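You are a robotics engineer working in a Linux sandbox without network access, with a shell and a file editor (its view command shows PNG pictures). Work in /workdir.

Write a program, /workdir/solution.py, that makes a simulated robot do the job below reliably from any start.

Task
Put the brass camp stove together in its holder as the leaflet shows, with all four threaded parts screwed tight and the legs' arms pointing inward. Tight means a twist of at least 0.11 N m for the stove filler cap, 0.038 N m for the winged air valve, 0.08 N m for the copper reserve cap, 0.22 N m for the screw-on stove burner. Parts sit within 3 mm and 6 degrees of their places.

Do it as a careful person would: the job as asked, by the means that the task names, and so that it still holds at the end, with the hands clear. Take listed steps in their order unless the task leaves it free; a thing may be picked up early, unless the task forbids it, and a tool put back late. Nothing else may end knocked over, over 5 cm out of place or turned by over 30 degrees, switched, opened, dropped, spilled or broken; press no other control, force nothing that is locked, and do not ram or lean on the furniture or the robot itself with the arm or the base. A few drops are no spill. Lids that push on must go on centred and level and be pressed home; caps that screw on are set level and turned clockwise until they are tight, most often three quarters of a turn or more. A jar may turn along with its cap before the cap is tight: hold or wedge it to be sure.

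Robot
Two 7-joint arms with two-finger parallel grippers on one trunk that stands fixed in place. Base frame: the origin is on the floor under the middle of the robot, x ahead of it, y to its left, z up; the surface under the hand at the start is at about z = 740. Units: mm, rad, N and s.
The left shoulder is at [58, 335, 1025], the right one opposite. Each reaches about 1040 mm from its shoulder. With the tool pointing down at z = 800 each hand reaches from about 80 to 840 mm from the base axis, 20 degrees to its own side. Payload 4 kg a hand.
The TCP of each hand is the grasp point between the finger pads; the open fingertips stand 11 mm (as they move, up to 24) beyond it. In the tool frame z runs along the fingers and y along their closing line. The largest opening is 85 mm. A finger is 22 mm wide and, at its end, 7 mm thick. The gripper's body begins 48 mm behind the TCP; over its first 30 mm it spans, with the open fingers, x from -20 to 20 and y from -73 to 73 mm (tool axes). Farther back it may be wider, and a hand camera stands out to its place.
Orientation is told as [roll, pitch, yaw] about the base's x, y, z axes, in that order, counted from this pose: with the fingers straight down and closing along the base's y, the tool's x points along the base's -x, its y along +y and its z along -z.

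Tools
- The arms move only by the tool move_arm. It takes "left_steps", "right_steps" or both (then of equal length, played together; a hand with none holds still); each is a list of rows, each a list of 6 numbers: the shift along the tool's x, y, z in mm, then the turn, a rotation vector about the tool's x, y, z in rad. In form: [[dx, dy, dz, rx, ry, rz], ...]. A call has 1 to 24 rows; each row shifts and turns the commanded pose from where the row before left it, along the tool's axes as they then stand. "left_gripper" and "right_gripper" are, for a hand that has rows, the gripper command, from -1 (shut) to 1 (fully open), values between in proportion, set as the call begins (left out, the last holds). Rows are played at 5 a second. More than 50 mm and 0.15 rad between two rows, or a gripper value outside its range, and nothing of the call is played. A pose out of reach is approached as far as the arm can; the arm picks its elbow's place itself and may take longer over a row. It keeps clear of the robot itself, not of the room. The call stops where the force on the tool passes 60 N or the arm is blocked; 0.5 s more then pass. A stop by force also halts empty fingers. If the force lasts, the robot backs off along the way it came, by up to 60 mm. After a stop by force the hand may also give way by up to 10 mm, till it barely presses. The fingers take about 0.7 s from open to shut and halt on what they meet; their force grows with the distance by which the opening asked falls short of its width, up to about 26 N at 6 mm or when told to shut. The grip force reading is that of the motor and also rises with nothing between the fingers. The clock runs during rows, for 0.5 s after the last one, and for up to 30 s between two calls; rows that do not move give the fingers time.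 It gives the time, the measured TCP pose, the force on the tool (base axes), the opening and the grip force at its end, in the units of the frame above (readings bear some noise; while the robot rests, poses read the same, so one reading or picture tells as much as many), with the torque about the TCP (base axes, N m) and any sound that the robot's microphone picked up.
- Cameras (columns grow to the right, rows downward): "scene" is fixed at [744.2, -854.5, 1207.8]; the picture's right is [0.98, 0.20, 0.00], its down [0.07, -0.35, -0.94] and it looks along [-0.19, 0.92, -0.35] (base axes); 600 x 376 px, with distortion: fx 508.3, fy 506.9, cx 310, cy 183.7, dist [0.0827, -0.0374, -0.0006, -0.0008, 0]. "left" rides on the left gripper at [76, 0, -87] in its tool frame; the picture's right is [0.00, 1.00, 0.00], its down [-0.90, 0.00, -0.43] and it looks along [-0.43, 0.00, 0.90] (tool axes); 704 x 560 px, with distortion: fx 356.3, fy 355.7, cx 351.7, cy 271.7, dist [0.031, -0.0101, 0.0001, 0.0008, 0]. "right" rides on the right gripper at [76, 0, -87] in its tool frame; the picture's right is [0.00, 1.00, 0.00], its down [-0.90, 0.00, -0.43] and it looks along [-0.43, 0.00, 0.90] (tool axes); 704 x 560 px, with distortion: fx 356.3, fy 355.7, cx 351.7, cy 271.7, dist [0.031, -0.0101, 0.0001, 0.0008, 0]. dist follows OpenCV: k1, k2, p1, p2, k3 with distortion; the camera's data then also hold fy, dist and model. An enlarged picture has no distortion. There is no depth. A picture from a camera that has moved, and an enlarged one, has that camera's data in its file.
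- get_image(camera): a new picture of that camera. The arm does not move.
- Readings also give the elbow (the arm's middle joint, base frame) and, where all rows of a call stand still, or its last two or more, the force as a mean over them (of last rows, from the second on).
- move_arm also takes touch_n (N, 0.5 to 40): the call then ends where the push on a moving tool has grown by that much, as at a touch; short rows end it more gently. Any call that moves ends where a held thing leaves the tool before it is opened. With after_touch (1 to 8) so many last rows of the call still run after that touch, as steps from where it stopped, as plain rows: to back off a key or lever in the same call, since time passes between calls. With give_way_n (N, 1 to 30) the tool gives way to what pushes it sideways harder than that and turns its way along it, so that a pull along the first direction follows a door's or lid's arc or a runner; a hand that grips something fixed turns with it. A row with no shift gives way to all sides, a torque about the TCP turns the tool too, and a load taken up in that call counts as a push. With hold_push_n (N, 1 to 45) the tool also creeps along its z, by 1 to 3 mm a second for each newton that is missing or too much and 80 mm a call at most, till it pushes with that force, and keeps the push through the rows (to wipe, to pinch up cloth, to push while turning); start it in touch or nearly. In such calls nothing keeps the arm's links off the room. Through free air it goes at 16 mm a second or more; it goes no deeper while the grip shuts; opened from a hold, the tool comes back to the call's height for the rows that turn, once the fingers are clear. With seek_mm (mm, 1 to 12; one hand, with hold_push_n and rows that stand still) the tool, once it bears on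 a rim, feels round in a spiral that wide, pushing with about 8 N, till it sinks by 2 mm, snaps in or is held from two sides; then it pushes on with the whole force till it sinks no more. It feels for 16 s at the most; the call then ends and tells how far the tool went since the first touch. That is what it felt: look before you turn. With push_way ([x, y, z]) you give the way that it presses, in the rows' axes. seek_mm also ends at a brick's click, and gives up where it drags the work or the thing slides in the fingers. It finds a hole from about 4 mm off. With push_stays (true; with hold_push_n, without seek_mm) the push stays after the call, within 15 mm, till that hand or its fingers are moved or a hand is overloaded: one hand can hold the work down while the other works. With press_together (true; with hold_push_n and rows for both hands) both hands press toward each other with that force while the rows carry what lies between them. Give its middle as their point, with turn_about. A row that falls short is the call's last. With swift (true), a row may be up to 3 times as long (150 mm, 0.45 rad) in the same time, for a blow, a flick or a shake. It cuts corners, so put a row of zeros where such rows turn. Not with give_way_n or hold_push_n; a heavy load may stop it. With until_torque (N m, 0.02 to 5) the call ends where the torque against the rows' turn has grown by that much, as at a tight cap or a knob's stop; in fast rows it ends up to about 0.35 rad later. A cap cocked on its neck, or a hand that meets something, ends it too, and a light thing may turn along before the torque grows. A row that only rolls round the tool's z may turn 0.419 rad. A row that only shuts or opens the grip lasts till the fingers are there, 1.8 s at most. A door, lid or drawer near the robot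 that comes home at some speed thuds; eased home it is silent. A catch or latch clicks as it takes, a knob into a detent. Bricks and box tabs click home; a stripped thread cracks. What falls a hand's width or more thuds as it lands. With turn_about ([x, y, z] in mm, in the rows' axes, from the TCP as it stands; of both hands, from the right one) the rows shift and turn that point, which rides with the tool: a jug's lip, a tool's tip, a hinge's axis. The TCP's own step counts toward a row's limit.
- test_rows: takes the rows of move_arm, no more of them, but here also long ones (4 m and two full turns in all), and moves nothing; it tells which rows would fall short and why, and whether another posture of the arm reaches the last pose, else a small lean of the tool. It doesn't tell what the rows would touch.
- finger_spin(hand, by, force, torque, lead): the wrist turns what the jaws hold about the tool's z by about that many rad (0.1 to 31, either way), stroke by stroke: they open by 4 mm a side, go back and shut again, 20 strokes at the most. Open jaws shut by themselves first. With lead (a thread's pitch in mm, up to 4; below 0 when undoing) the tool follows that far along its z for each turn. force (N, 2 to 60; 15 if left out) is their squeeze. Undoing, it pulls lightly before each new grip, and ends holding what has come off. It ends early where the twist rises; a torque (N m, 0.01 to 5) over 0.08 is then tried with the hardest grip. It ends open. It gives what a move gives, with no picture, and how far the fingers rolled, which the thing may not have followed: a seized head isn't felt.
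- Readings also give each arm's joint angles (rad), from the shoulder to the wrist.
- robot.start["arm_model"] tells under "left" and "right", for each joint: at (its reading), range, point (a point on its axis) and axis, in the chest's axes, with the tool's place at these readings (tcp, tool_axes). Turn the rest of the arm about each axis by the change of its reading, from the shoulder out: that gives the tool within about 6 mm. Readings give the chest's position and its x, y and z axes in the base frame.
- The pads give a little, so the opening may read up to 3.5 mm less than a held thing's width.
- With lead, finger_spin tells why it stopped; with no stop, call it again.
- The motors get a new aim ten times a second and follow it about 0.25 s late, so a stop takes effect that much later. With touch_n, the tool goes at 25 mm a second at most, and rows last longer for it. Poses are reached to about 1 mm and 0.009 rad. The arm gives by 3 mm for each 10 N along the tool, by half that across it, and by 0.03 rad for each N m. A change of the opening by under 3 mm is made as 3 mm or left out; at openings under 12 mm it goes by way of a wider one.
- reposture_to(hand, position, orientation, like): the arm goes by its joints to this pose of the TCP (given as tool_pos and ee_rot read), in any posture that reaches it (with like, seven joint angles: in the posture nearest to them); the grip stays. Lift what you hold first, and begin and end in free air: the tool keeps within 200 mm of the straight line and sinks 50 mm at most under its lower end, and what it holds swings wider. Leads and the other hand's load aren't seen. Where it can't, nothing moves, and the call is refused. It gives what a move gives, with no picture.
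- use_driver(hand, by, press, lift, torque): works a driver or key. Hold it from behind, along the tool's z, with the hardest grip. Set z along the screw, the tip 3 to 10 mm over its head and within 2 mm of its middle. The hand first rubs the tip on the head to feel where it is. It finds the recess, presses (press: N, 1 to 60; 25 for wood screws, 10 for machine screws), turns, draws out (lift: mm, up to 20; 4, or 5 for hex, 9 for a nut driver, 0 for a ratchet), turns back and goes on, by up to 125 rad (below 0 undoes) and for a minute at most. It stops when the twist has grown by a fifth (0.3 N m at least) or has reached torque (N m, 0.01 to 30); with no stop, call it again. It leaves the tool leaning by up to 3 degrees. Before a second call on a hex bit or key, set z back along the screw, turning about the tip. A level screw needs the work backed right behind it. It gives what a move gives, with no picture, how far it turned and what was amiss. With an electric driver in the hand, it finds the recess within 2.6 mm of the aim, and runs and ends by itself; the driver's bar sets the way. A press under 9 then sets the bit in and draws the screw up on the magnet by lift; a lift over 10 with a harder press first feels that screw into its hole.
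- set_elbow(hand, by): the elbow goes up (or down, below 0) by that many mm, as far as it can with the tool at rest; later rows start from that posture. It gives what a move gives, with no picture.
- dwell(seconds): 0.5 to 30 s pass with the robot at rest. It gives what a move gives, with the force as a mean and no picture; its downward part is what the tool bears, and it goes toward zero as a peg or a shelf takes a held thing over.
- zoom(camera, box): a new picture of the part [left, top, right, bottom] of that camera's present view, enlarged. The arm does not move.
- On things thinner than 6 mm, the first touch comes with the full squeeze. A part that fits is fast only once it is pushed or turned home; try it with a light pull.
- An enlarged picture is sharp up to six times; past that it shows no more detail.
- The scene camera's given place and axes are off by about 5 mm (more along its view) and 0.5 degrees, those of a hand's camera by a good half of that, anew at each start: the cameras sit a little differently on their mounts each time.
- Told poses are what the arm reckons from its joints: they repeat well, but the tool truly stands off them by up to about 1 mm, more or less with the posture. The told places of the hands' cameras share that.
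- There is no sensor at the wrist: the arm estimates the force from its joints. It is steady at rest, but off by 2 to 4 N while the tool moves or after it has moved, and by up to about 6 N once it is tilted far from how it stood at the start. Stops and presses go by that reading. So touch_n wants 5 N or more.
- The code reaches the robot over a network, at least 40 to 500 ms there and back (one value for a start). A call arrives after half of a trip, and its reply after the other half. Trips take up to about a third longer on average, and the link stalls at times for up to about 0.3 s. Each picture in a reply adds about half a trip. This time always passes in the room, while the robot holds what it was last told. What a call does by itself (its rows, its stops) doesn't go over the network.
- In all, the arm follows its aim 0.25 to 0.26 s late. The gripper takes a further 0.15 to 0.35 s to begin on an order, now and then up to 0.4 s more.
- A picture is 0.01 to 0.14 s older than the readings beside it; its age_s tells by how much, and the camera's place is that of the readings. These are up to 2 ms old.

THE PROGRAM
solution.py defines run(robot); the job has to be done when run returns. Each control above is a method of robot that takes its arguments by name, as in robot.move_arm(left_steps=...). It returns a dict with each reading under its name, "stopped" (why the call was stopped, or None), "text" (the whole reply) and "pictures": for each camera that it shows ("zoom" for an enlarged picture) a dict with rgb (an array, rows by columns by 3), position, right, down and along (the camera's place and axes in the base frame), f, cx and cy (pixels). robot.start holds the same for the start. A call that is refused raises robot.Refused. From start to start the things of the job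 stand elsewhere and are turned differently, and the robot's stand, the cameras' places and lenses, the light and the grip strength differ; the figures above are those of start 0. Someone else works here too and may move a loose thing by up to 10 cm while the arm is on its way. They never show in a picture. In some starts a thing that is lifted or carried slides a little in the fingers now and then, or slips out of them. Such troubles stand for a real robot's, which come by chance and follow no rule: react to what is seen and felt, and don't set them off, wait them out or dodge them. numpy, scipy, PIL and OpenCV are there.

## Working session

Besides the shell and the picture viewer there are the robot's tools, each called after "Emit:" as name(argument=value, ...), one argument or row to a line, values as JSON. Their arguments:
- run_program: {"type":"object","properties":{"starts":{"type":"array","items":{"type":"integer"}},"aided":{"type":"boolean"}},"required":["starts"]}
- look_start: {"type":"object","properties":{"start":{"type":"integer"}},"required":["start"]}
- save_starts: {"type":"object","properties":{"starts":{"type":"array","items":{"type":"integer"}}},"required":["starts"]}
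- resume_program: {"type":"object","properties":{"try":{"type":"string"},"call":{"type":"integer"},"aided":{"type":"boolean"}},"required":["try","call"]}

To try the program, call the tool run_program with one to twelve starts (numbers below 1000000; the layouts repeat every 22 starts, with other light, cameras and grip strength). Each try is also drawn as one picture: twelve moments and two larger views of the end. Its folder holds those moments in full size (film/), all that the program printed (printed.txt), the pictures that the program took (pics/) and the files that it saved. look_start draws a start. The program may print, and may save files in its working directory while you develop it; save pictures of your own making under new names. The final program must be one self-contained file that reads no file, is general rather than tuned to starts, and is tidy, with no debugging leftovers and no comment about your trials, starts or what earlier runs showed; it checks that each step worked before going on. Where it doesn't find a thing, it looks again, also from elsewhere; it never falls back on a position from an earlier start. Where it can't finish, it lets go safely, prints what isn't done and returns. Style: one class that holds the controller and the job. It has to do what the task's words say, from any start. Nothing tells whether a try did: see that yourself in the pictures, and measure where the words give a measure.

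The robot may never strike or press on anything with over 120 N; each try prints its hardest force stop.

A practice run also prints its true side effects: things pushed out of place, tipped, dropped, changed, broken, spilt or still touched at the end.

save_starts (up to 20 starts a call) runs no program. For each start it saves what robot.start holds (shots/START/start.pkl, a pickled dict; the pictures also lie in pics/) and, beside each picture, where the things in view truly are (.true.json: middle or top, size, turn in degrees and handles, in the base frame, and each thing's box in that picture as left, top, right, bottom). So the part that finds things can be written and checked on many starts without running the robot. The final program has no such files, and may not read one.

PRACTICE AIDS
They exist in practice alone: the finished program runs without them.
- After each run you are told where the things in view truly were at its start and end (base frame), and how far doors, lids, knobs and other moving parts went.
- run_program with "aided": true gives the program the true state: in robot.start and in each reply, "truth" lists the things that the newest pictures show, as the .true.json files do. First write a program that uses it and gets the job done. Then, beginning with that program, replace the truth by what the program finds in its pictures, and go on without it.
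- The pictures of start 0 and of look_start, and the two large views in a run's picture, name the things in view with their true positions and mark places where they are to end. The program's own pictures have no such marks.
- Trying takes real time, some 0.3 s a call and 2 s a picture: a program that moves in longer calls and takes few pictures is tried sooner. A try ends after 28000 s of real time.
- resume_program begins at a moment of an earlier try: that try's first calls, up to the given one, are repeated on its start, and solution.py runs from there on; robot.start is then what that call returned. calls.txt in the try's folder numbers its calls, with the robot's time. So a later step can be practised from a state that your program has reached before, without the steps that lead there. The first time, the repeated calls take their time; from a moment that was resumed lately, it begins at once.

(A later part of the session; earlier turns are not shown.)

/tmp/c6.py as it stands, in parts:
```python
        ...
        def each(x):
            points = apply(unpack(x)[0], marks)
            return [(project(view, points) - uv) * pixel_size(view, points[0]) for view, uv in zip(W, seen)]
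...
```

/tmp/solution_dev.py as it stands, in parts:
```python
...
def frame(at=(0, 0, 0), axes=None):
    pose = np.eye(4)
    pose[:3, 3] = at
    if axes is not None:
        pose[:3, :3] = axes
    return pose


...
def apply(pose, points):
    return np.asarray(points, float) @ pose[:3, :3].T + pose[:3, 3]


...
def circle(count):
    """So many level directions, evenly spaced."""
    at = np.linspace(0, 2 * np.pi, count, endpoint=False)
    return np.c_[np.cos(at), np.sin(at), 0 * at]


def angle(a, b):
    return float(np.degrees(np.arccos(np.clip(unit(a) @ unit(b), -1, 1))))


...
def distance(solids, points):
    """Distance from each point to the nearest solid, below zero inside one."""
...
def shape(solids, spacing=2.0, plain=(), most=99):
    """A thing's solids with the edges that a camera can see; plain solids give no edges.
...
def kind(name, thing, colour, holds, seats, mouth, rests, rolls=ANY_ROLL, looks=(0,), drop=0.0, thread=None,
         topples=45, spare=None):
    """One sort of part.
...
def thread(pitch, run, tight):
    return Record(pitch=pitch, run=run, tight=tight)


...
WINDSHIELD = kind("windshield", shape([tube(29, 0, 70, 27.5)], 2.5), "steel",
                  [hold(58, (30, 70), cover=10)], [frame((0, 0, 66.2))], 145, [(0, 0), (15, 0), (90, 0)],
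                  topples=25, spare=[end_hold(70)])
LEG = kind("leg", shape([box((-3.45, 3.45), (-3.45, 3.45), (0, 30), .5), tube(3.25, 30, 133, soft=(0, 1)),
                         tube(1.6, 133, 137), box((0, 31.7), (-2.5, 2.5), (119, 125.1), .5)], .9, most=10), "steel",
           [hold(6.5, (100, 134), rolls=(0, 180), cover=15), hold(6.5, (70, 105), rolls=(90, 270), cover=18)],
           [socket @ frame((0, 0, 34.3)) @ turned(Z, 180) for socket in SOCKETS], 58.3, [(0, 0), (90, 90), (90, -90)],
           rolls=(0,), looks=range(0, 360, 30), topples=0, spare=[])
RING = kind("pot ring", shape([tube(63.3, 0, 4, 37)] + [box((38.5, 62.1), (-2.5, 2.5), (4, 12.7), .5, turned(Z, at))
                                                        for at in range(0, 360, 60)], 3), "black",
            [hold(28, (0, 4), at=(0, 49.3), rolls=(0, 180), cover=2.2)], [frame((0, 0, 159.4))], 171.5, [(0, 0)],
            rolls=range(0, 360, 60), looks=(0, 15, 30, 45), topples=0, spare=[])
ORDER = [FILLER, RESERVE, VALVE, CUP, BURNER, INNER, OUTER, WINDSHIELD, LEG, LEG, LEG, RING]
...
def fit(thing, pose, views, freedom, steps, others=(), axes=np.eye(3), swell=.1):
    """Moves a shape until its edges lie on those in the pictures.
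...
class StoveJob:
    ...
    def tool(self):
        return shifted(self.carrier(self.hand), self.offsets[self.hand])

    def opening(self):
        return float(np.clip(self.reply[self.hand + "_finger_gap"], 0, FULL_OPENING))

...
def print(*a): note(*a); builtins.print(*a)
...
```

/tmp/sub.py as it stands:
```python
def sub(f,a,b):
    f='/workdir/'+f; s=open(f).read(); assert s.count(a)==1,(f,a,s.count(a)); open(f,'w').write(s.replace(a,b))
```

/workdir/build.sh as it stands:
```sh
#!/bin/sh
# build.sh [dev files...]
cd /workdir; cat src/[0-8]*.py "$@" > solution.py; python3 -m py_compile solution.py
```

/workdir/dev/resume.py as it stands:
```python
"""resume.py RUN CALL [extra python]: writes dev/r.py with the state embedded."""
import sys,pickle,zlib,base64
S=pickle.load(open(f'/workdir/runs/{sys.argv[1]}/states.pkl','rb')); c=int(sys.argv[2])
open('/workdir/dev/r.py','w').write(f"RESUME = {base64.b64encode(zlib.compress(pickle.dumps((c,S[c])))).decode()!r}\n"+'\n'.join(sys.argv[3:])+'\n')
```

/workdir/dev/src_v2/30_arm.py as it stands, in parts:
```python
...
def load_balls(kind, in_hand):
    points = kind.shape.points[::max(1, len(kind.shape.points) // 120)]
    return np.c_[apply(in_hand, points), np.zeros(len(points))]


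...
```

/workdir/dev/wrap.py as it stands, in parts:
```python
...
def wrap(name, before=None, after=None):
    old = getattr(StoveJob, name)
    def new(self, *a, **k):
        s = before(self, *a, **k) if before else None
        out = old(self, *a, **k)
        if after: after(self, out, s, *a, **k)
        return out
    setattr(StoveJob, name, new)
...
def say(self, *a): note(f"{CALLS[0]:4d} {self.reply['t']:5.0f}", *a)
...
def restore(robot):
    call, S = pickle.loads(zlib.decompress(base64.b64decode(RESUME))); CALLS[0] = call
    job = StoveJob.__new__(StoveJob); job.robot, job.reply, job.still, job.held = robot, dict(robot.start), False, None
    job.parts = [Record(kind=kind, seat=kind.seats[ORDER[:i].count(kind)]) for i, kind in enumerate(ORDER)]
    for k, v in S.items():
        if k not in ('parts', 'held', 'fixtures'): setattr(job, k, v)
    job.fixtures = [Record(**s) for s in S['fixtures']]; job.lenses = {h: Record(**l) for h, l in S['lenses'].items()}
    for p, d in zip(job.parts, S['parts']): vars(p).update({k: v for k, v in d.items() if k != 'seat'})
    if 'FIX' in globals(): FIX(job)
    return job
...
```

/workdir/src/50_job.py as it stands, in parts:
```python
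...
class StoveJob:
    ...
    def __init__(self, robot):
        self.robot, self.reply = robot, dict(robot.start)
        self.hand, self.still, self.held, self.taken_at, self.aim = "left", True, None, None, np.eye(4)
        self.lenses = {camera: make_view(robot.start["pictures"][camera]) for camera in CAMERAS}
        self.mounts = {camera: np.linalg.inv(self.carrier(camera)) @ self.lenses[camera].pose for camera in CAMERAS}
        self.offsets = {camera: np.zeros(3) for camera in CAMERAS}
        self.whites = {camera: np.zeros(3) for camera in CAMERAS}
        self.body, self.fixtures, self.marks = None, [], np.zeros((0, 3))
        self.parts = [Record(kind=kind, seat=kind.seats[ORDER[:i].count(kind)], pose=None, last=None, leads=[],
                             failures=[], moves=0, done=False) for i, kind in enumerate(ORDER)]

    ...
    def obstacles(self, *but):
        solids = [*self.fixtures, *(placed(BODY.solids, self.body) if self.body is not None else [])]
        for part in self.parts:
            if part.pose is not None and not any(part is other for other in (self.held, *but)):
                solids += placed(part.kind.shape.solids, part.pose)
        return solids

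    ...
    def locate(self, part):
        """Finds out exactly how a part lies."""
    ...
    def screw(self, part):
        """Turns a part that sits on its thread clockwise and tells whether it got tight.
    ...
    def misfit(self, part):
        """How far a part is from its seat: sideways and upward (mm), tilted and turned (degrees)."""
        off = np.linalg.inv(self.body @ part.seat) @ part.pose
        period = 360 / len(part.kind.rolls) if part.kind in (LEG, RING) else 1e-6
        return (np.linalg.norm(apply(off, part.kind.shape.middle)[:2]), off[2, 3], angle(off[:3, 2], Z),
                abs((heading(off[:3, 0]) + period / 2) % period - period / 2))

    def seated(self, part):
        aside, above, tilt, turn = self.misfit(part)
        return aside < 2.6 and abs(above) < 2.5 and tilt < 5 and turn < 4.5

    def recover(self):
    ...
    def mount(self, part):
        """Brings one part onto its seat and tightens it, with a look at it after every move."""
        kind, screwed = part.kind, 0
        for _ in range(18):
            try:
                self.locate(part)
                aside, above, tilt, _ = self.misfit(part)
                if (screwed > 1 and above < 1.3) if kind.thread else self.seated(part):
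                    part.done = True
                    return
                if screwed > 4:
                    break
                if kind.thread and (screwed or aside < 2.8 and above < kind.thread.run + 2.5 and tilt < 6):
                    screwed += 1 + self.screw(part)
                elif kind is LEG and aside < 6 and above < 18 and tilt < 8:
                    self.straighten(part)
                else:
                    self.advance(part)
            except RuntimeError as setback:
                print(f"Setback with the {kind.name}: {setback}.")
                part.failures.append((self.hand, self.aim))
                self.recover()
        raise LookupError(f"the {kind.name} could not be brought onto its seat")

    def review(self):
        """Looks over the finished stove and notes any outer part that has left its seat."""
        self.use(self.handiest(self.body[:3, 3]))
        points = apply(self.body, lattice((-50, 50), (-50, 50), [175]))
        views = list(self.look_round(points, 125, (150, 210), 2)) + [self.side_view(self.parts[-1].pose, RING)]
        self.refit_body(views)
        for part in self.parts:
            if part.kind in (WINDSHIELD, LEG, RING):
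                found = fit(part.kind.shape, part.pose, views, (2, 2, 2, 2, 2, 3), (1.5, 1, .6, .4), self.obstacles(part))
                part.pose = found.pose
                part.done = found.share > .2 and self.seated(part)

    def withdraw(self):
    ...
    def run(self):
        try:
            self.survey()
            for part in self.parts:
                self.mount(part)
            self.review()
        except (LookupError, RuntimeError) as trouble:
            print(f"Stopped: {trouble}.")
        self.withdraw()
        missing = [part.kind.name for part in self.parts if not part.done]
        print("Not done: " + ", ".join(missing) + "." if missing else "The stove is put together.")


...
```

```bash
cd /workdir; cat /tmp/sub.py; python - <<'EOF'
exec(open('/tmp/sub.py').read())
f='src/50_job.py'
sub(f,'''failures=[], moves=0, done=False) for i, kind in enumerate(ORDER)]''','''failures=[], moves=0, done=False, tight=False) for i, kind in enumerate(ORDER)]''')
sub(f,'''    def seated(self, part):
        aside, above, tilt, turn = self.misfit(part)
        return aside < 2.6 and abs(above) < 2.5 and tilt < 5 and turn < 4.5
''','''    def seated(self, part, play):
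        """Tells whether a part is down on its seat and, unless a thread centres it, within play of the middle."""
        aside, above, tilt, turn = self.misfit(part)
        if part.kind.thread:
            return aside < 4 and -3 < above < 1.7
        return aside < play and abs(above) < 2.5 and tilt < 5 and turn < 4.5
''')
sub(f,'''        kind, screwed = part.kind, 0
        for _ in range(18):
            try:
                self.locate(part)
                aside, above, tilt, _ = self.misfit(part)
                if (screwed > 1 and above < 1.3) if kind.thread else self.seated(part):
                    part.done = True
                    return
                if screwed > 4:
                    break
                if kind.thread and (screwed or aside < 2.8 and above < kind.thread.run + 2.5 and tilt < 6):
                    screwed += 1 + self.screw(part)
''','''        kind, screwed = part.kind, 0
        for attempt in range(18):
            try:
                self.locate(part)
                aside, above, tilt, _ = self.misfit(part)
                play = min(1.3 + .4 * attempt, 2.6) if kind in (WINDSHIELD, RING) else 2.6
                if self.seated(part, play) and (not kind.thread or part.tight or screwed > 2):
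                    part.done = True
                    return
                if screwed > 4:
                    break
                if kind.thread and (aside < 8 if screwed else aside < 2.8 and above < kind.thread.run + 2.5 and tilt < 6):
                    screwed += 1
                    part.tight = self.screw(part)
''')
sub(f,'''                found = fit(part.kind.shape, part.pose, views, (2, 2, 2, 2, 2, 3), (1.5, 1, .6, .4), self.obstacles(part))
                part.pose = found.pose
                part.done = found.share > .2 and self.seated(part)
''','''                found = fit(part.kind.shape, part.pose, views, (1, 1, .5, 1, 1, 1.5), (.8, .5, .4), self.obstacles(part))
                part.pose = found.pose
                part.done = found.share > .3 and self.seated(part, 3)
''')
sub(f,'''        missing = [part.kind.name for part in self.parts if not part.done]
        print("Not done: " + ", ".join(missing) + "." if missing else "The stove is put together.")
''','''        missing = [f"{'making sure of the twist on' if part.done else 'seating'} the {part.kind.name}"
                   for part in self.parts if not part.done or part.kind.thread and not part.tight]
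        print("Not done: " + ", ".join(missing) + "." if missing else "The stove is put together.")
''')
EOF
grep -n "==" runs/025_start19/log.txt | tail -12; dev/lg 025_start19 700 900 | cut -c1-170 | head -60
```

```text
def sub(f,a,b):
    f='/workdir/'+f; s=open(f).read(); assert s.count(a)==1,(f,a,s.count(a)); open(f,'w').write(s.replace(a,b))
170: 703  1386 == inner flame cap real 2100
179: 731  1434 == inner flame cap real 2148
182: 738  1441 == outer flame cap real 2154
191: 763  1483 == outer flame cap real 2197
194: 770  1490 == windshield real 2204
203: 798  1536 == windshield real 2247
206: 805  1543 == leg real 2254
215: 834  1600 == leg real 2309
218: 841  1608 == leg real 2316
242: 897  1731 == leg real 2540
254: 946  1851 == leg real 2688
257: 953  1860 == leg real 2695
 703  1386  found r [565.3  56.3 829.9] tilt 0.3 misfit [ 0.1 -0.2  0.3  0. ] [2, 0.64, 0.7, 0.87]
 703  1386 == inner flame cap real 2100
 709  1397  found r [844.8 -93.1 739.3] tilt 1.0 moved 2 [2, 0.52, 0.57, 0.96]
 709  1397  plan r seat 0 cost 45 w 20 gap 6 lean 16/15 tip [ 2.9 -0.   7.5] 4s
 718  1414  reach: part moved [ 0.1 -0.7 -0.3] err [0.1 0.5 0.9]
 720  1417  picked 20.0
 724  1422  held [-0.4 -0.   0.5] [0.1 0.5 0.1] 0.71 201
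 729  1431    touch=5 [556.5  57.1 902.6] F [-3.  -0.1  1.7] Mz -0.07 gap 20.0 
 729  1431  let go at [ -0.4   0.3 121.3]
 731  1434 == inner flame cap real 2148
 738  1441  found r [565.4  57.  869.6] tilt 1.5 misfit [ 0.9 -0.4  1.5  0. ] [2, 0.65, 0.72, 0.93]
 738  1441 == outer flame cap real 2154
 744  1450  found r [ 587.3 -232.4  740.8] tilt 0.5 moved 0 [2, 0.8, 0.87, 0.92]
 744  1450  plan r seat 0 cost 12 w 30 gap 6 lean 0/0 tip [-0.  -0.   7.2] 2s
 750  1461  reach: part moved [-0.  -0.1  0.2] err [-0.1  0.1 -0.2]
 752  1465  picked 29.2
 756  1471  held [-0.1  0.   0.5] [ 0.3  0.5 -0. ] 0.65 303
 761  1480    touch=5 [565.2  56.1 901.8] F [-0.9 -0.1  1.6] Mz -0.04 gap 29.2 r13 the force on the tool ch
 761  1480  let go at [  0.1  -0.7 120.9]
 763  1483 == outer flame cap real 2197
 770  1490  found r [564.7  55.7 869.7] tilt 0.5 misfit [ 0.5 -0.3  0.5  0. ] [2, 0.67, 0.73, 0.74]
 770  1490 == windshield real 2204
 776  1499  found r [434.4 -30.  740.7] tilt 0.1 moved 0 [2, 0.73, 0.78, 0.96]
 776  1499  plan r seat 0 cost 12 w 58 gap 6 lean 0/0 tip [-0. -0. 41.] 1s
 785  1512  reach: part moved [ 0.3 -0.2  0.6] err [-0.4 -0.5 -0.5]
 787  1516  picked 58.4
 791  1522  held [-0.3 -0.   0.8] [ 0.1  0.3 -0. ] 0.74 397
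 796  1532    touch=5 [565.9  56.6 875.8] F [-1.   0.9  1.2] Mz -0.1 gap 58.4 r22 the force on the tool ch
 796  1532  let go at [ 0.1  0.4 65.9]
 798  1536 == windshield real 2247
 805  1543  found r [564.9  56.3 814.8] tilt 0.1 misfit [ 0.4 -0.6  0.1  0. ] [2, 0.72, 0.78, 0.63]
 805  1543 == leg real 2254
 811  1553  found r [318.3 137.9 752.6] tilt 2.7 moved 1 [2, 0.65, 0.7, 0.9]
 811  1553  plan l seat 0 cost 23 w 6 gap 6 lean 3/0 tip [  0.   0. 100.] 5s
 821  1577  reach: part moved [ 0.5 -0.  -0.2] err [ 0.  -0.4 -0.9]
 823  1581  picked 6.4
 828  1589  held [ 0.6  0.1 -0.9] [-0.  -0.1  0.1] 0.70 295
 832  1598    touch=5 [615.5 105.7 907. ] F [0.4 1.8 0.5] Mz 0.32 gap 6.4 r16 the force on the tool ch
 832  1598  let go at [-0.2 70.9 34.5]
 834  1600 == leg real 2309
 841  1608  found l [615.6 106.4 783. ] tilt 0.4 misfit [ 0.7 -0.2  0.4  0.6] [2, 0.64, 0.69, 0.86]
 841  1608 == leg real 2316
 847  1618  found l [357.3 112.9 753. ] tilt 4.5 moved 9 [2, 0.48, 0.52, 0.82]
 847  1618  plan l seat 0 cost 16 w 6 gap 6 lean 5/0 tip [ -0.  -0. 102.] 0s
 855  1636  reach: part moved [-2.   0.3 -0.1] err [-0.2 -1.  -0.5]
 857  1639  picked 6.4
 861  1643  held [0. 0. 0.] [0. 0. 0.] 0.20 270
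 866  1651    touch=5 [496.9  77.4 930.8] F [-3.   3.2 -2.8] Mz -0.41 gap 7.2 r6 the force on the tool ch
 867  1656    hold_=8 seek_=3 [490.9  75.9 924.3] F [-0.8  0.3 -4.5] Mz -0.34 gap 6.8 r3 it sank and bears again, ince the first touch: [-6.2, -1.3, -6.2]
 869  1659    touch=5 [494.   73.8 924.2] F [-3.3  2.3 -4.2] Mz -0.51 gap 7.2 r4 the force on the tool ch
 874  1664  held [-33.1   0.1  -8.3] [ -0.4 -11.5   0.7] 0.37 227
 875  1666    touch=7 [504.4  72.  940.8] F [-2.4  3.5  1.2] Mz 0.16 gap 6.4 r2 the force on the tool ch
 876  1684    hold_=8 seek_=4 [500.1  74.3 939.1] F [-2.2  3.7  2.1] Mz 0.11 gap 6.4  since the first touch: [-4.3, 2.6, -1.7]
 878  1687    touch=5 [504.3  73.8 938.7] F [-2.6  4.2 -0.6] Mz -0.02 gap 6.4 r3 the force on the tool ch
 883  1690  held [1.9 0.9 2.6] [-0.8  1.1  1.5] 0.33 236
 888  1697    touch=5 [505.4  73.1 937.3] F [-1.1  3.5  3.2] Mz -0.04 gap 6.4 r4 the force on the tool ch
 889  1714    hold_=8 seek_=6 [510.5  72.3 938.8] F [-1.2  3.8  2.6] Mz 0.15 gap 6.4   since the first touch: [5.0, -0.8, 1.4]
 891  1717    touch=5 [506.7  71.5 938.8] F [-1.1  3.9  2.8] Mz -0.04 gap 6.4 r5 the force on the tool ch
Setback with the leg: it does not go onto its seat.
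 892  1718  RECOVER 6.4 38.6
```

```bash
cd /workdir; export OMP_NUM_THREADS=1 OPENBLAS_NUM_THREADS=1; sed -i 's/job.parts = \[Record(kind=kind, seat=kind.seats\[ORDER\[:i\].count(kind)\]) for/job.parts = [Record(kind=kind, tight=True, seat=kind.seats[ORDER[:i].count(kind)]) for/' dev/wrap.py; python dev/resume.py 025_start19 805 && ./build.sh dev/wrap.py dev/r.py && echo built; cat dev/sim.py | head -70
```

```text
built
"""sim.py LAYOUT[:SEED] ... : plans the whole job without a robot"""
exec(open('/workdir/dev/lib.py').read())
np.set_printoptions(precision=0)
RUN={**{s:f'024_start{s}' for s in (2,3,4,5,6,7,8,9,11,12,13,14)},1:'022_start1'}
for d in sorted(glob.glob('/workdir/runs/*/states.pkl')):
    r=d.split('/')[-2]
    if int(r[:3])>24:
        S=load(d); c=[c for c in sorted(S) if all(p['pose'] is not None for p in S[c]['parts'])]
        if c and c[0]<260: RUN[int(r.split('start')[1])%22]=(r,c[0])
def layout(s):
    if isinstance(RUN[s],tuple): job=job_at(*RUN[s])
    else:
        S=load(f'/workdir/runs/{RUN[s]}/states.pkl'); job=job_at(RUN[s],min(S))
        for t in truths(s):
            k=NAMES.get(t['name'])
            if k and k is not LEG:
                p=job.parts[ORDER.index(k)]; c=np.array(t['centre'])
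                if p.pose is None or np.linalg.norm(apply(p.pose,k.shape.middle)-c)>6 or abs(angle(p.pose[:3,2],Z)-t['tilt'])>12:
                    o=job.obstacles(p); C=[frame(c)@turned(Z,w)@turned(Y,t['tilt'])@turned(Z,90*(k is VALVE))@frame(-k.shape.middle) for w in range(0,360,10)]
                    p.pose=max(C,key=lambda P:distance(o,apply(P,k.shape.points[::5])).min())
    for p in job.parts: p.failures=[]; p.moves=0; p.done=False
    job.held=None; job.tools={h:parking(h) for h in SIDES}; job.tool=lambda:job.tools[job.hand]; job.T=0; job.rows_=0
    def travel(goal):
        job.aim=goal; t=time.time(); w=route(job.hand,job.tool(),goal,job.balls(),job.obstacles(),bool(job.held)); job.T+=time.time()-t
        if w is None: pickle.dump((job.hand,job.tool(),goal,job.balls(),[vars(s) for s in job.obstacles()],bool(job.held)),open(f'/tmp/fail{len(glob.glob("/tmp/fail*"))}.pkl','wb'))
        if w is None: raise RuntimeError('no way'+(' loaded' if job.held else ''))
        job.way=np.array([job.tool(),*w]); job.rows_+=len(w); job.tools[job.hand]=goal
    job.travel=travel; job.look=lambda *a:None; job._open=60
    return job
def scatter(job,p,rng):
    k=p.kind; o=job.obstacles(p)
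    while True:
        a=rng.uniform(); at=a*p.pose[:3,3]+(1-a)*job.body[:3,3]+rng.normal(0,55,3); rest=k.rests[rng.integers(len(k.rests))]
        if k is WINDSHIELD and rest[0]==15: continue
        P=frame(ground(o,at[None])[0])@turned(Z,rng.uniform(0,360))@resting(k,*rest); pts=apply(P,k.shape.points)
        if distance(o,pts+Z*.5).min()>0 and np.ptp(ground(o,pts)[:,2])==0 and distance([Record(**{**vars(x),'bore':0}) for x in o],pts+Z).min()>0: p.pose=P; return
def look(job,p):
    k=p.kind; m=apply(p.pose,k.shape.middle); job.use(job.handiest(m))
    n=len(list(job.look_round(m+lattice((-.4,.4),(-.4,.4),[.2])*k.size,k.size+22,k.size+np.array([85,130,175]),2,[p],axis=Z if k is LEG else p.pose[:3,2])))
    return '' if n==2 else f'LOOKS{n} '
def do(job,p):
    k=p.kind; out=f'{k.name[:7]:7s} t{angle(p.pose[:3,2],Z):3.0f} '
    for i in range(7):
        out+=look(job,p); t=time.time(); q=p; m=job.plan(p,job.obstacles(p),18+6*p.moves)
        if m is None and hasattr(job,'make_room'):
            r=job.make_room(p)
            if r: out+=r; continue
        if m is None: p.pose=job.body@p.seat; return out+f'NOGRASP {time.time()-t:.0f}s',False
        out+=f"| {m.hand[0]} c{m.cost:.0f} w{m.width:.0f} g{m.gap} {angle(-m.tool[:3,2],Z):.0f}/{angle(-m.end[:3,2],Z):.0f}>{'S' if m.goal.final else str(round(angle(m.place[:3,2],Z)))+'^'*int(heights(k,m.place,job.fixtures).min()>2)} {time.time()-t:.0f}s "
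        try:
            job.use(m.hand); job._open=m.width+2*m.gap; job.travel(m.tool@BACK); job._open=m.width
            p.in_hand=np.linalg.inv(m.end)@m.place; job.held=p; job.tools[job.hand]=shifted(m.tool,Z*32)
            job.travel(shifted(m.end,Z*(m.goal.rise if m.goal.final else 28))); out+=f'n{len(job.way)} h{job.way[:,2,3].max()-TABLE:.0f} '
            job.held=None; job.tools[job.hand]=m.end@BACK; job._open=m.width+2*m.gap; p.moves+=1
        except RuntimeError as e:
            out+=f'FAIL {e} '; p.failures.append((job.hand,job.aim))
            if job.held: job.held=None; job.tools[job.hand]=m.tool@BACK
            continue
        if m.goal.final:
            p.pose=job.body@p.seat; return out,True
        p.pose=m.place
        if angle(m.place[:3,2],Z)<=k.topples: p.pose=frame(ground(job.fixtures,m.place[None,:3,3])[0])@turned(Z,heading(m.place[:3,0]))
    p.pose=job.body@p.seat
    return out[:170]+'LOOP',False
if __name__=='__main__':
  for a in sys.argv[1:]:
    s,*seed=map(int,a.split(':')); job=layout(s); t=time.time(); rng=np.random.default_rng([s,*seed])
    for p in job.parts:
        if seed: scatter(job,p,rng)
        out,ok=do(job,p)
```

Emit:
resume_program(
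  try="025_start19",
  call=805,
)

```text
start 19: the program ran to its end; ended at 1811 s after 159 calls; force stops 0; side effects: none; picture: runs/028_start19/film.png
truly, at the start (base frame, mm): spirit cup middle [410.0, 160.0, 758.0], turned 57.0 degrees; inner flame cap middle [845.0, -94.0, 749.0], turned 81.0 degrees; black outer flame cap middle [588.0, -233.0, 752.0], turned -50.0 degrees; stove windshield middle [435.0, -30.0, 775.0], turned 47.0 degrees; stove leg middle [331.0, 150.0, 820.0], turned -133.0 degrees; stove leg middle [367.0, 116.0, 820.0], turned -133.0 degrees; stove leg middle [404.0, 82.0, 820.0], turned -133.0 degrees; iron pot ring middle [496.0, 253.0, 768.0], turned -43.0 degrees; stove filler cap middle [489.0, -151.0, 751.0], turned -176.0 degrees; winged air valve middle [553.0, -206.0, 746.0], turned -43.0 degrees; copper reserve cap middle [761.0, 28.0, 761.0], turned 40.0 degrees; screw-on stove burner middle [630.0, -106.0, 769.0], turned 100.0 degrees; brass stove body middle [575.0, 57.0, 796.0], turned -45.0 degrees; stove frame board middle [434.0, 187.0, 756.0], turned -43.0 degrees; stove leaflet middle [754.0, 318.0, 873.0], turned -42.0 degrees; stove burner board middle [681.0, -79.0, 751.0], turned -43.0 degrees
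truly, at the end (base frame, mm): spirit cup middle [565.0, 55.0, 833.0], turned -3.0 degrees; black outer flame cap middle [565.0, 56.0, 882.0], turned -20.0 degrees; stove windshield middle [565.0, 56.0, 850.0], turned 77.0 degrees; stove leg middle [606.0, 95.0, 851.0], turned 45.0 degrees; stove leg middle [511.0, 71.0, 851.0], turned 165.0 degrees; stove leg middle [580.0, 2.0, 851.0], turned -75.0 degrees; iron pot ring middle [565.0, 56.0, 914.0], turned -105.0 degrees; stove filler cap middle [534.0, 24.0, 828.0], turned -174.0 degrees; winged air valve middle [534.0, 24.0, 842.0], turned -151.0 degrees; copper reserve cap middle [554.0, 99.0, 824.0], turned 110.0 degrees; screw-on stove burner middle [566.0, 56.0, 857.0], turned -93.0 degrees; light switch rocker middle [802.0, 660.0, 1193.0], turned to 7.0 degrees (shut -7.0, open 7.0); stove leaflet middle [754.0, 318.0, 873.0], turned -42.0 degrees
truly, parts that move: light switch rocker turns from -7 (shut) to 7 (open) degrees: 7 at the start, 7 to 7 on the way, 7 at the end; door lever turns from 0 (shut) to 40 (open) degrees: -0 at the start, -0 to -0 on the way, -0 at the end
The stove is put together.
calls 964 real 1689 sim 1811.3
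```

```bash
cd /workdir; cut -c1-190 runs/028_start19/log.txt; (export OMP_NUM_THREADS=1 OPENBLAS_NUM_THREADS=1; nohup python dev/sim.py 2:1 5:1 8:1 13:1 15:1 16:1 17:1 18:1 > /tmp/sim1.txt 2>&1 &)
```

```text
 805  1544 == leg real 1412
 811  1553  found r [318.7 137.8 752.6] tilt 2.7 moved 1 [2, 0.68, 0.73, 0.89]
 811  1553  plan l seat 0 cost 23 w 6 gap 6 lean 3/0 tip [  0.   0. 100.] 6s
 821  1578  reach: part moved [-0.2  0.4 -0.2] err [-0.1  0.5 -0.7]
 826  1584  picked 6.4
 831  1592  held [ 0.4  0.1 -0.7] [-0.  -0.1  0.2] 0.71 295
 831  1592  body [0.1 0.1 0. ] 0.0 0.64 597
 836  1602    touch=5 [615.  105.1 906.7] F [1.7 1.9 0.7] Mz 0.17 gap 6.4 r16 the force on the tool ch
 836  1602  let go at [ 0.4 71.3 34.3]
 838  1605 == leg real 1486
 845  1612  body [0.1 0.2 0. ] 0.0 0.61 888
 845  1612  found l [615.9 106.4 783.1] tilt 0.2 misfit [ 0.2 -0.4  0.2  0.5] [2, 0.64, 0.69, 0.85]
 845  1612 == leg real 1494
 851  1622  found l [354.6 104.  753.8] tilt 3.3 moved 2 [2, 0.69, 0.75, 0.89]
 851  1622  plan l seat 0 cost 22 w 6 gap 6 lean 3/0 tip [ -0.   0. 100.] 0s
 861  1646  reach: part moved [-0.2  0.  -0.2] err [-0.2 -0.3  0.3]
 866  1652  picked 6.4
 870  1657  held [ 0.6 -0.  -0.5] [-0.1 -0.1  1.1] 0.67 295
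 870  1657  body [-0.1  0.3 -0. ] 0.0 0.65 621
 875  1666    touch=5 [496.7  75.4 907.3] F [ 1.8  2.3 -0.7] Mz 0.16 gap 6.4 r15 the force on the tool ch
 875  1666  let go at [-61.3 -35.5  33.9]
 877  1670 == leg real 1558
 884  1678  body [-0.1  0.1 -0. ] 0.1 0.57 839
 884  1678  found l [496.5  75.1 783.2] tilt 0.6 misfit [ 0.7 -0.3  0.6  0.5] [2, 0.56, 0.61, 0.81]
 884  1678 == leg real 1566
 890  1687  found l [398.6  61.9 753.2] tilt 3.7 moved 11 [2, 0.72, 0.77, 0.9]
 890  1687  plan l seat 0 cost 14 w 6 gap 6 lean 4/0 tip [  0.   0. 100.] 0s
 898  1701  reach: part moved [-0.1  0.  -0. ] err [0.4 0.  0.1]
 903  1708  picked 6.4
 907  1714  held [-0.6 -0.2  1. ] [0.2 0.3 1.1] 0.57 279
 907  1714  body [-0.1 -0.6  0. ] 0.0 0.66 600
 912  1723    touch=5 [583.7 -13.5 907.5] F [0.  4.2 2.1] Mz 0.25 gap 6.4 
 912  1723  let go at [ 61.5 -35.5  32.5]
 914  1726 == leg real 1611
 921  1733  body [-0.1 -0.1 -0. ] 0.0 0.60 941
 921  1733  found l [583.3 -12.7 782.6] tilt 1.5 misfit [ 1.5 -0.9  1.5  0.3] [2, 0.7, 0.75, 0.9]
 921  1733 == pot ring real 1618
 927  1743  found l [495.3 249.7 762.3] tilt 0.4 moved 4 [2, 0.69, 0.75, 0.76]
 927  1743  plan l seat 0 cost 13 w 28 gap 6 lean 0/0 tip [ 0.  49.3 -4. ] 12s
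 936  1768  reach: part moved [ 0.1 -0.4 -0.1] err [-0.1  0.3  0.5]
 938  1771  picked 28.0
 942  1777  held [-0.2  0.7  0.3] [-0.3 -0.9  0.2] 0.73 604
 942  1777  body [ 0.  -0.2  0. ] 0.0 0.59 456
 947  1786    touch=5 [613.3  43.8 928.4] F [0.6 2.1 1.5] Mz 0.21 gap 28.0 
 947  1786  let go at [ -0.3   0.1 158.5]
 949  1789 == pot ring real 1672
 956  1797  body [-0.1  0.1  0. ] 0.0 0.60 808
 956  1797  found l [564.8  55.4 907.9] tilt 0.9 misfit [ 0.7 -0.7  0.9  0. ] [2, 0.65, 0.71, 0.62]
 963  1806  body [0.1 0.1 0. ] 0.0 0.64 857
 963  1806 review [array([ 0.4, -0.9,  0.2,  0. ]), array([ 0.5, -0.2,  0.4,  0.3]), array([ 0.4, -0.1,  0.4,  0.7]), array([ 1. , -0.6,  1. ,  0. ]), array([ 0.6, -0.8,  0.9,  0.1])]
 963  1806  RECOVER 40.0 0.0
The stove is put together.
calls 964 real 1689 sim 1811.3
```

```bash
cd /workdir; export OMP_NUM_THREADS=1 OPENBLAS_NUM_THREADS=1; cat > dev/rackwatch.py <<'EOF'
WATCH = [False]
wrap('pick', lambda self, p, m: WATCH.__setitem__(0, p.kind is LEG))
wrap('refit_held', lambda self, v: WATCH.__setitem__(0, False))
def _watch(self, out, s, control, **a):
    if WATCH[0] and control == 'move_arm' and self.tool()[2, 3] < 1000:
        T = self.robot.get_image(camera='scene')['truth']
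        T = T['things'] if isinstance(T, dict) else T
        rack = [(t['centre'], t['yaw'], t.get('tilt')) for t in T if 'frame board' in t['name']]
        legs = sorted([(np.linalg.norm(np.array(t['centre'][:2]) - self.tool()[:2, 3]), t['centre'], t.get('tilt')) for t in T if t['name'] == 'stove leg'])
        say(self, '   W', self.tool()[:3, 3], f'lean {angle(-self.tool()[:3, 2], Z):.1f} gap {self.opening():.1f}', np.array(self.reply[self.hand + '_wrist_force']), rack, legs[0][1:] if legs else None)
wrap('call', None, _watch)
EOF
python dev/resume.py 025_start19 805 'UNTIL=11' && ./build.sh dev/wrap.py dev/r.py dev/rackwatch.py && echo built; head -c 600 shots/2/pics/000_scene.true.json
```

```text
built
{"time_s": 0.0, "things": [{"name": "spirit cup", "centre": [670.0, 67.0, 746.0], "size": [48.0, 48.0, 12.0], "yaw": 70.0, "tilt": 0, "foot_top_z": [740.0, 752.0], "box": [396, 207, 417, 220]}, {"name": "inner flame cap", "centre": [800.0, -44.0, 749.0], "size": [20.0, 20.0, 18.0], "yaw": -35.0, "tilt": 0, "foot_top_z": [740.0, 758.0], "box": [455, 234, 467, 247]}, {"name": "black outer flame cap", "centre": [551.0, -196.0, 752.0], "size": [30.0, 30.0, 24.0], "yaw": 153.0, "tilt": 0, "foot_top_z": [740.0, 764.0], "box": [304, 239, 320, 258]}, {"name": "stove windshield", "centre": [430.0, -125
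```

Emit:
resume_program(
  try="025_start19",
  call=805,
  aided=true,
)

```text
start 19: the program ran to its end; ended at 1752 s after 147 calls; force stops 0; side effects: none; picture: runs/029_start19/film.png
truly, at the start (base frame, mm): spirit cup middle [410.0, 160.0, 758.0], turned 57.0 degrees; inner flame cap middle [845.0, -94.0, 749.0], turned 81.0 degrees; black outer flame cap middle [588.0, -233.0, 752.0], turned -50.0 degrees; stove windshield middle [435.0, -30.0, 775.0], turned 47.0 degrees; stove leg middle [331.0, 150.0, 820.0], turned -133.0 degrees; stove leg middle [367.0, 116.0, 820.0], turned -133.0 degrees; stove leg middle [404.0, 82.0, 820.0], turned -133.0 degrees; iron pot ring middle [496.0, 253.0, 768.0], turned -43.0 degrees; stove filler cap middle [489.0, -151.0, 751.0], turned -176.0 degrees; winged air valve middle [553.0, -206.0, 746.0], turned -43.0 degrees; copper reserve cap middle [761.0, 28.0, 761.0], turned 40.0 degrees; screw-on stove burner middle [630.0, -106.0, 769.0], turned 100.0 degrees; brass stove body middle [575.0, 57.0, 796.0], turned -45.0 degrees; stove frame board middle [434.0, 187.0, 756.0], turned -43.0 degrees; stove leaflet middle [754.0, 318.0, 873.0], turned -42.0 degrees; stove burner board middle [681.0, -79.0, 751.0], turned -43.0 degrees
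truly, at the end (base frame, mm): spirit cup middle [565.0, 55.0, 833.0], turned -3.0 degrees; black outer flame cap middle [565.0, 56.0, 882.0], turned -20.0 degrees; stove windshield middle [565.0, 56.0, 850.0], turned 77.0 degrees; stove leg middle [605.0, 95.0, 851.0], turned 45.0 degrees; stove leg middle [512.0, 70.0, 851.0], turned 165.0 degrees; stove leg middle [580.0, 2.0, 851.0], turned -75.0 degrees; iron pot ring middle [496.0, 249.0, 768.0], turned -40.0 degrees; stove filler cap middle [534.0, 24.0, 828.0], turned -174.0 degrees; winged air valve middle [534.0, 24.0, 842.0], turned -151.0 degrees; light switch rocker middle [802.0, 660.0, 1193.0], turned to 7.0 degrees (shut -7.0, open 7.0); stove leaflet middle [754.0, 318.0, 873.0], turned -42.0 degrees; door lever middle [609.0, 907.0, 1021.0], turned to -0.0 degrees (shut 0.0, open 40.0)
truly, parts that move: light switch rocker turns from -7 (shut) to 7 (open) degrees: 7 at the start, 7 to 7 on the way, 7 at the end; door lever turns from 0 (shut) to 40 (open) degrees: -0 at the start, -0 to -0 on the way, -0 at the end
Stopped: UNTIL.
Not done: seating the pot ring.
calls 917 real 210 sim 1751.8
```

```bash
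cd /workdir; grep -E " W |==|found|picked" runs/029_start19/log.txt | cut -c1-190
```

```text
 805  1544 == leg real 0
 811  1553  found r [318.5 138.1 752.8] tilt 2.6 moved 1 [2, 0.68, 0.73, 0.9]
 814  1569    W [323.  143.9 922.2] lean 2.6 gap 18.0 [0.6 1.4 0.3] [([434.0, 187.0, 756.0], -43.0, 0)] ([331.0, 150.0, 820.0], 2)
 817  1573    W [324.2 143.  905.6] lean 2.6 gap 18.0 [ 0.2  1.6 -0.8] [([434.0, 187.0, 756.0], -43.0, 0)] ([331.0, 150.0, 820.0], 2)
 818  1576    W [321.9 142.3 877.4] lean 2.6 gap 18.0 [0.6 2.  2. ] [([434.0, 187.0, 756.0], -43.0, 0)] ([331.0, 150.0, 820.0], 2)
 819  1577    W [323.  141.2 876.7] lean 2.6 gap 18.0 [0.5 2.1 1.5] [([434.0, 187.0, 756.0], -43.0, 0)] ([331.0, 150.0, 820.0], 2)
 820  1579    W [322.  142.6 875.6] lean 2.6 gap 18.0 [1.2 1.5 1.8] [([434.0, 187.0, 756.0], -43.0, 0)] ([331.0, 150.0, 820.0], 2)
 821  1580    W [322.9 141.8 877.5] lean 2.9 gap 18.0 [1.5 1.7 1. ] [([434.0, 187.0, 756.0], -43.0, 0)] ([331.0, 150.0, 820.0], 2)
 822  1583    W [322.7 142.  877.3] lean 3.0 gap 6.4 [0.9 1.4 1. ] [([434.0, 187.0, 756.0], -43.0, 0)] ([331.0, 150.0, 821.0], 2)
 823  1584    W [319.4 139.2 877.2] lean 0.4 gap 6.4 [0.7 3.  1.3] [([434.0, 187.0, 756.0], -43.0, 0)] ([329.0, 149.0, 821.0], 0)
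 824  1586    W [318.5 138.  877. ] lean 0.2 gap 6.4 [1.5 3.6 1.1] [([434.0, 187.0, 756.0], -43.0, 0)] ([328.0, 148.0, 821.0], 0)
 825  1588    W [318.2 138.1 877.8] lean 0.1 gap 6.4 [2.2 3.7 0.7] [([434.0, 187.0, 756.0], -43.0, 0)] ([328.0, 148.0, 822.0], 0)
 826  1590    W [317.9 138.3 910. ] lean 0.4 gap 6.4 [-0.1  0.9 -0.6] [([434.0, 187.0, 756.0], -43.0, 0)] ([327.0, 148.0, 854.0], 0)
 826  1590  picked 6.4
 827  1596    W [616.  106.4 956. ] lean 0.3 gap 6.4 [ 1.2  1.4 -0.8] [([434.0, 187.0, 756.0], -43.0, 0)] ([606.0, 97.0, 899.0], 0)
 828  1598    W [615.8 107.1 943.5] lean 0.3 gap 6.4 [ 1.5  2.4 -0.3] [([434.0, 187.0, 756.0], -43.0, 0)] ([606.0, 97.0, 887.0], 0)
 835  1610 == leg real 66
 842  1617  found l [615.9 107.  783.5] tilt 1.2 misfit [ 0.7 -0.1  1.2  0.3] [2, 0.65, 0.7, 0.85]
 842  1617 == leg real 72
 848  1626  found l [354.9 103.9 753.7] tilt 3.3 moved 2 [2, 0.69, 0.75, 0.9]
 851  1641    W [361.5 111.1 921.4] lean 3.4 gap 18.8 [ 0.2  2.2 -1.5] [([434.0, 187.0, 756.0], -43.0, 0)] ([367.0, 117.0, 820.0], 3)
 854  1644    W [360.5 110.5 906.3] lean 3.0 gap 18.8 [-0.2  1.4 -0.9] [([434.0, 187.0, 756.0], -43.0, 0)] ([367.0, 117.0, 820.0], 3)
 855  1647    W [358.8 109.3 875.5] lean 3.0 gap 18.8 [ 0.5  1.9 -0.7] [([434.0, 187.0, 756.0], -43.0, 0)] ([367.0, 117.0, 820.0], 3)
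 856  1649    W [359.8 109.  876.2] lean 3.4 gap 18.8 [ 0.2  2.6 -1.4] [([434.0, 187.0, 756.0], -43.0, 0)] ([367.0, 117.0, 820.0], 3)
 857  1651    W [358.8 109.2 876.4] lean 3.7 gap 18.8 [ 0.5  2.6 -0.6] [([434.0, 187.0, 756.0], -43.0, 0)] ([367.0, 117.0, 820.0], 3)
 858  1652    W [359.5 108.5 876.1] lean 3.0 gap 18.8 [ 0.2  2.4 -1.3] [([434.0, 187.0, 756.0], -43.0, 0)] ([367.0, 117.0, 820.0], 3)
 859  1654    W [359.6 108.5 876.4] lean 3.0 gap 6.4 [-0.1  2.4 -1.1] [([434.0, 187.0, 756.0], -43.0, 0)] ([368.0, 116.0, 820.0], 3)
 860  1656    W [354.7 103.9 876.6] lean 0.3 gap 6.4 [ 1.9  2.6 -1.8] [([434.0, 187.0, 756.0], -43.0, 0)] ([365.0, 114.0, 821.0], 0)
 861  1658    W [354.6 104.2 909.1] lean 0.3 gap 6.4 [ 1.   2.3 -1.5] [([434.0, 187.0, 756.0], -43.0, 0)] ([365.0, 114.0, 853.0], 0)
 861  1658  picked 6.4
 862  1662    W [496.7  75.  941.5] lean 0.2 gap 6.4 [ 1.   1.7 -0.5] [([438.0, 180.0, 756.0], -40.0, 0)] ([510.0, 71.0, 886.0], 0)
 872  1676 == leg real 129
 879  1685  found l [496.2  74.8 783.4] tilt 1.0 misfit [ 1.  -0.1  1.   0.6] [2, 0.62, 0.67, 0.82]
 879  1685 == leg real 137
 885  1693  found l [401.3  59.6 753.1] tilt 3.1 moved 14 [2, 0.65, 0.69, 0.91]
 886  1699    W [405.5  67.4 920.7] lean 2.7 gap 18.8 [-1.1  0.8 -0.1] [([438.0, 180.0, 756.0], -40.0, 0)] ([413.0, 74.0, 820.0], 3)
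 889  1703    W [406.6  67.4 906.1] lean 3.3 gap 18.8 [-0.2  1.3  0.6] [([438.0, 180.0, 756.0], -40.0, 0)] ([413.0, 74.0, 820.0], 3)
 890  1706    W [405.2  65.3 876.4] lean 3.3 gap 18.8 [ 1.3  1.  -0.2] [([438.0, 180.0, 756.0], -40.0, 0)] ([413.0, 74.0, 820.0], 3)
 891  1707    W [405.2  65.3 876.7] lean 3.3 gap 18.8 [ 1.2  1.  -0.1] [([438.0, 180.0, 756.0], -40.0, 0)] ([413.0, 74.0, 820.0], 3)
 892  1709    W [405.2  65.3 876.7] lean 3.3 gap 18.8 [ 1.3  0.9 -0.1] [([438.0, 180.0, 756.0], -40.0, 0)] ([413.0, 74.0, 820.0], 3)
 893  1710    W [404.9  66.3 877.1] lean 3.3 gap 18.8 [ 1.1  0.9 -0.4] [([438.0, 180.0, 756.0], -40.0, 0)] ([413.0, 74.0, 820.0], 3)
 894  1712    W [404.7  65.9 876.7] lean 3.1 gap 6.4 [ 1.   1.  -0.5] [([438.0, 180.0, 756.0], -40.0, 0)] ([413.0, 74.0, 820.0], 3)
 895  1714    W [401.7  60.5 876.4] lean 0.1 gap 6.4 [ 1.8  1.1 -1. ] [([438.0, 180.0, 756.0], -40.0, 0)] ([411.0, 71.0, 820.0], 0)
 896  1716    W [401.1  60.1 877.4] lean 0.4 gap 6.4 [ 2.3  0.4 -0.9] [([438.0, 180.0, 756.0], -40.0, 0)] ([411.0, 71.0, 821.0], 0)
 897  1717    W [401.5  60.9 876.3] lean 0.1 gap 6.4 [1.4 0.8 0.1] [([438.0, 180.0, 756.0], -40.0, 0)] ([411.0, 71.0, 820.0], 0)
 898  1720    W [401.1  60.7 908.6] lean 0.2 gap 6.4 [-0.8  1.4 -1. ] [([438.0, 180.0, 756.0], -40.0, 0)] ([411.0, 71.0, 852.0], 0)
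 898  1720  picked 6.4
 899  1724    W [584.  -11.8 942.1] lean 0.1 gap 6.4 [ 0.3  1.2 -0.3] [([438.0, 180.0, 756.0], -40.0, 0)] ([581.0, 1.0, 886.0], 0)
 909  1739 == leg real 200
 916  1746  found l [583.5 -12.6 783. ] tilt 1.1 misfit [ 1.3 -0.6  1.1  0.1] [2, 0.68, 0.73, 0.9]
```

```bash
cd /workdir; export OMP_NUM_THREADS=1 OPENBLAS_NUM_THREADS=1; python - <<'EOF'
exec(open('/tmp/sub.py').read())
sub('src/30_arm.py','''    points = kind.shape.points[::max(1, len(kind.shape.points) // 120)]
    return np.c_[apply(in_hand, points), np.zeros(len(points))]
''','''    """Balls without radius on the edges and the round walls of a held part, in the tool frame."""
    flanks = kind.shape.flanks[:, None]
    walls = (flanks[..., :3] + flanks[..., 6:] * circle(17)).reshape(-1, 3)
    points = np.vstack([each[::len(each) // 120 + 1] for each in (kind.shape.points, walls)])
    return np.c_[apply(in_hand, points), np.zeros(len(points))]
''')
EOF
python - <<'EOF'
exec(open('/workdir/dev/lib.py').read())
for k in ORDER[:9]+ORDER[-1:]:
    B=load_balls(k,np.eye(4))[:,:3]
    rng=np.random.default_rng(0); P=rng.uniform(k.shape.points.min(0),k.shape.points.max(0),(200000,3)); d=distance(k.shape.solids,P); P=P[(d<0)&(d>-.5)]
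    print(k.name,len(B),spatial.cKDTree(B).query(P)[0].max().round(1))
EOF
./build.sh dev/wrap.py dev/r.py dev/rackwatch.py; cat /tmp/sim1.txt | cut -c1-200
```

```text
filler cap 195 5.0
reserve cap 218 6.9
air valve 185 5.5
spirit cup 169 9.2
burner 204 11.4
inner flame cap 209 6.7
outer flame cap 224 13.8
windshield 208 7.0
leg 201 5.6
pot ring 148 14.1
2:1 filler  t 90 NOGRASP 23s
2:1 leg     t 90 NOGRASP 6s
2:1 total 136s routes 15s rows 878
5:1 filler  t141 | l c92 w25 g6 62/46>34 9s FAIL no way | l c99 w25 g6 48/61>34^ 9s n21 h92 | r c22 w25 g6 0/0>S 0s n15 h140 
5:1 total 133s routes 26s rows 1114
```

Emit:
resume_program(
  try="025_start19",
  call=805,
  aided=true,
)

```text
start 19: the program ran to its end; ended at 1782 s after 157 calls; force stops 0; side effects: none; picture: runs/030_start19/film.png
truly, at the start (base frame, mm): spirit cup middle [410.0, 160.0, 758.0], turned 57.0 degrees; inner flame cap middle [845.0, -94.0, 749.0], turned 81.0 degrees; black outer flame cap middle [588.0, -233.0, 752.0], turned -50.0 degrees; stove windshield middle [435.0, -30.0, 775.0], turned 47.0 degrees; stove leg middle [331.0, 150.0, 820.0], turned -133.0 degrees; stove leg middle [367.0, 116.0, 820.0], turned -133.0 degrees; stove leg middle [404.0, 82.0, 820.0], turned -133.0 degrees; iron pot ring middle [496.0, 253.0, 768.0], turned -43.0 degrees; stove filler cap middle [489.0, -151.0, 751.0], turned -176.0 degrees; winged air valve middle [553.0, -206.0, 746.0], turned -43.0 degrees; copper reserve cap middle [761.0, 28.0, 761.0], turned 40.0 degrees; screw-on stove burner middle [630.0, -106.0, 769.0], turned 100.0 degrees; brass stove body middle [575.0, 57.0, 796.0], turned -45.0 degrees; stove frame board middle [434.0, 187.0, 756.0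], turned -43.0 degrees; stove leaflet middle [754.0, 318.0, 873.0], turned -42.0 degrees; stove burner board middle [681.0, -79.0, 751.0], turned -43.0 degrees
truly, at the end (base frame, mm): spirit cup middle [565.0, 55.0, 833.0], turned -3.0 degrees; black outer flame cap middle [565.0, 55.0, 882.0], turned -20.0 degrees; stove windshield middle [565.0, 56.0, 850.0], turned 77.0 degrees; stove leg middle [605.0, 95.0, 851.0], turned 45.0 degrees; stove leg middle [512.0, 70.0, 851.0], turned 165.0 degrees; stove leg middle [580.0, 2.0, 851.0], turned -75.0 degrees; iron pot ring middle [496.0, 253.0, 768.0], turned -43.0 degrees; stove filler cap middle [534.0, 24.0, 828.0], turned -174.0 degrees; winged air valve middle [534.0, 24.0, 842.0], turned -151.0 degrees; light switch rocker middle [802.0, 660.0, 1193.0], turned to 7.0 degrees (shut -7.0, open 7.0); stove frame board middle [434.0, 187.0, 756.0], turned -43.0 degrees; stove leaflet middle [754.0, 318.0, 873.0], turned -42.0 degrees; door lever middle [609.0, 907.0, 1021.0], turned to -0.0 degrees (shut 0.0, open 40.0)
truly, parts that move: light switch rocker turns from -7 (shut) to 7 (open) degrees: 7 at the start, 7 to 7 on the way, 7 at the end; door lever turns from 0 (shut) to 40 (open) degrees: -0 at the start, -0 to -0 on the way, -0 at the end
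Stopped: UNTIL.
Not done: seating the pot ring.
calls 925 real 253 sim 1781.9
```

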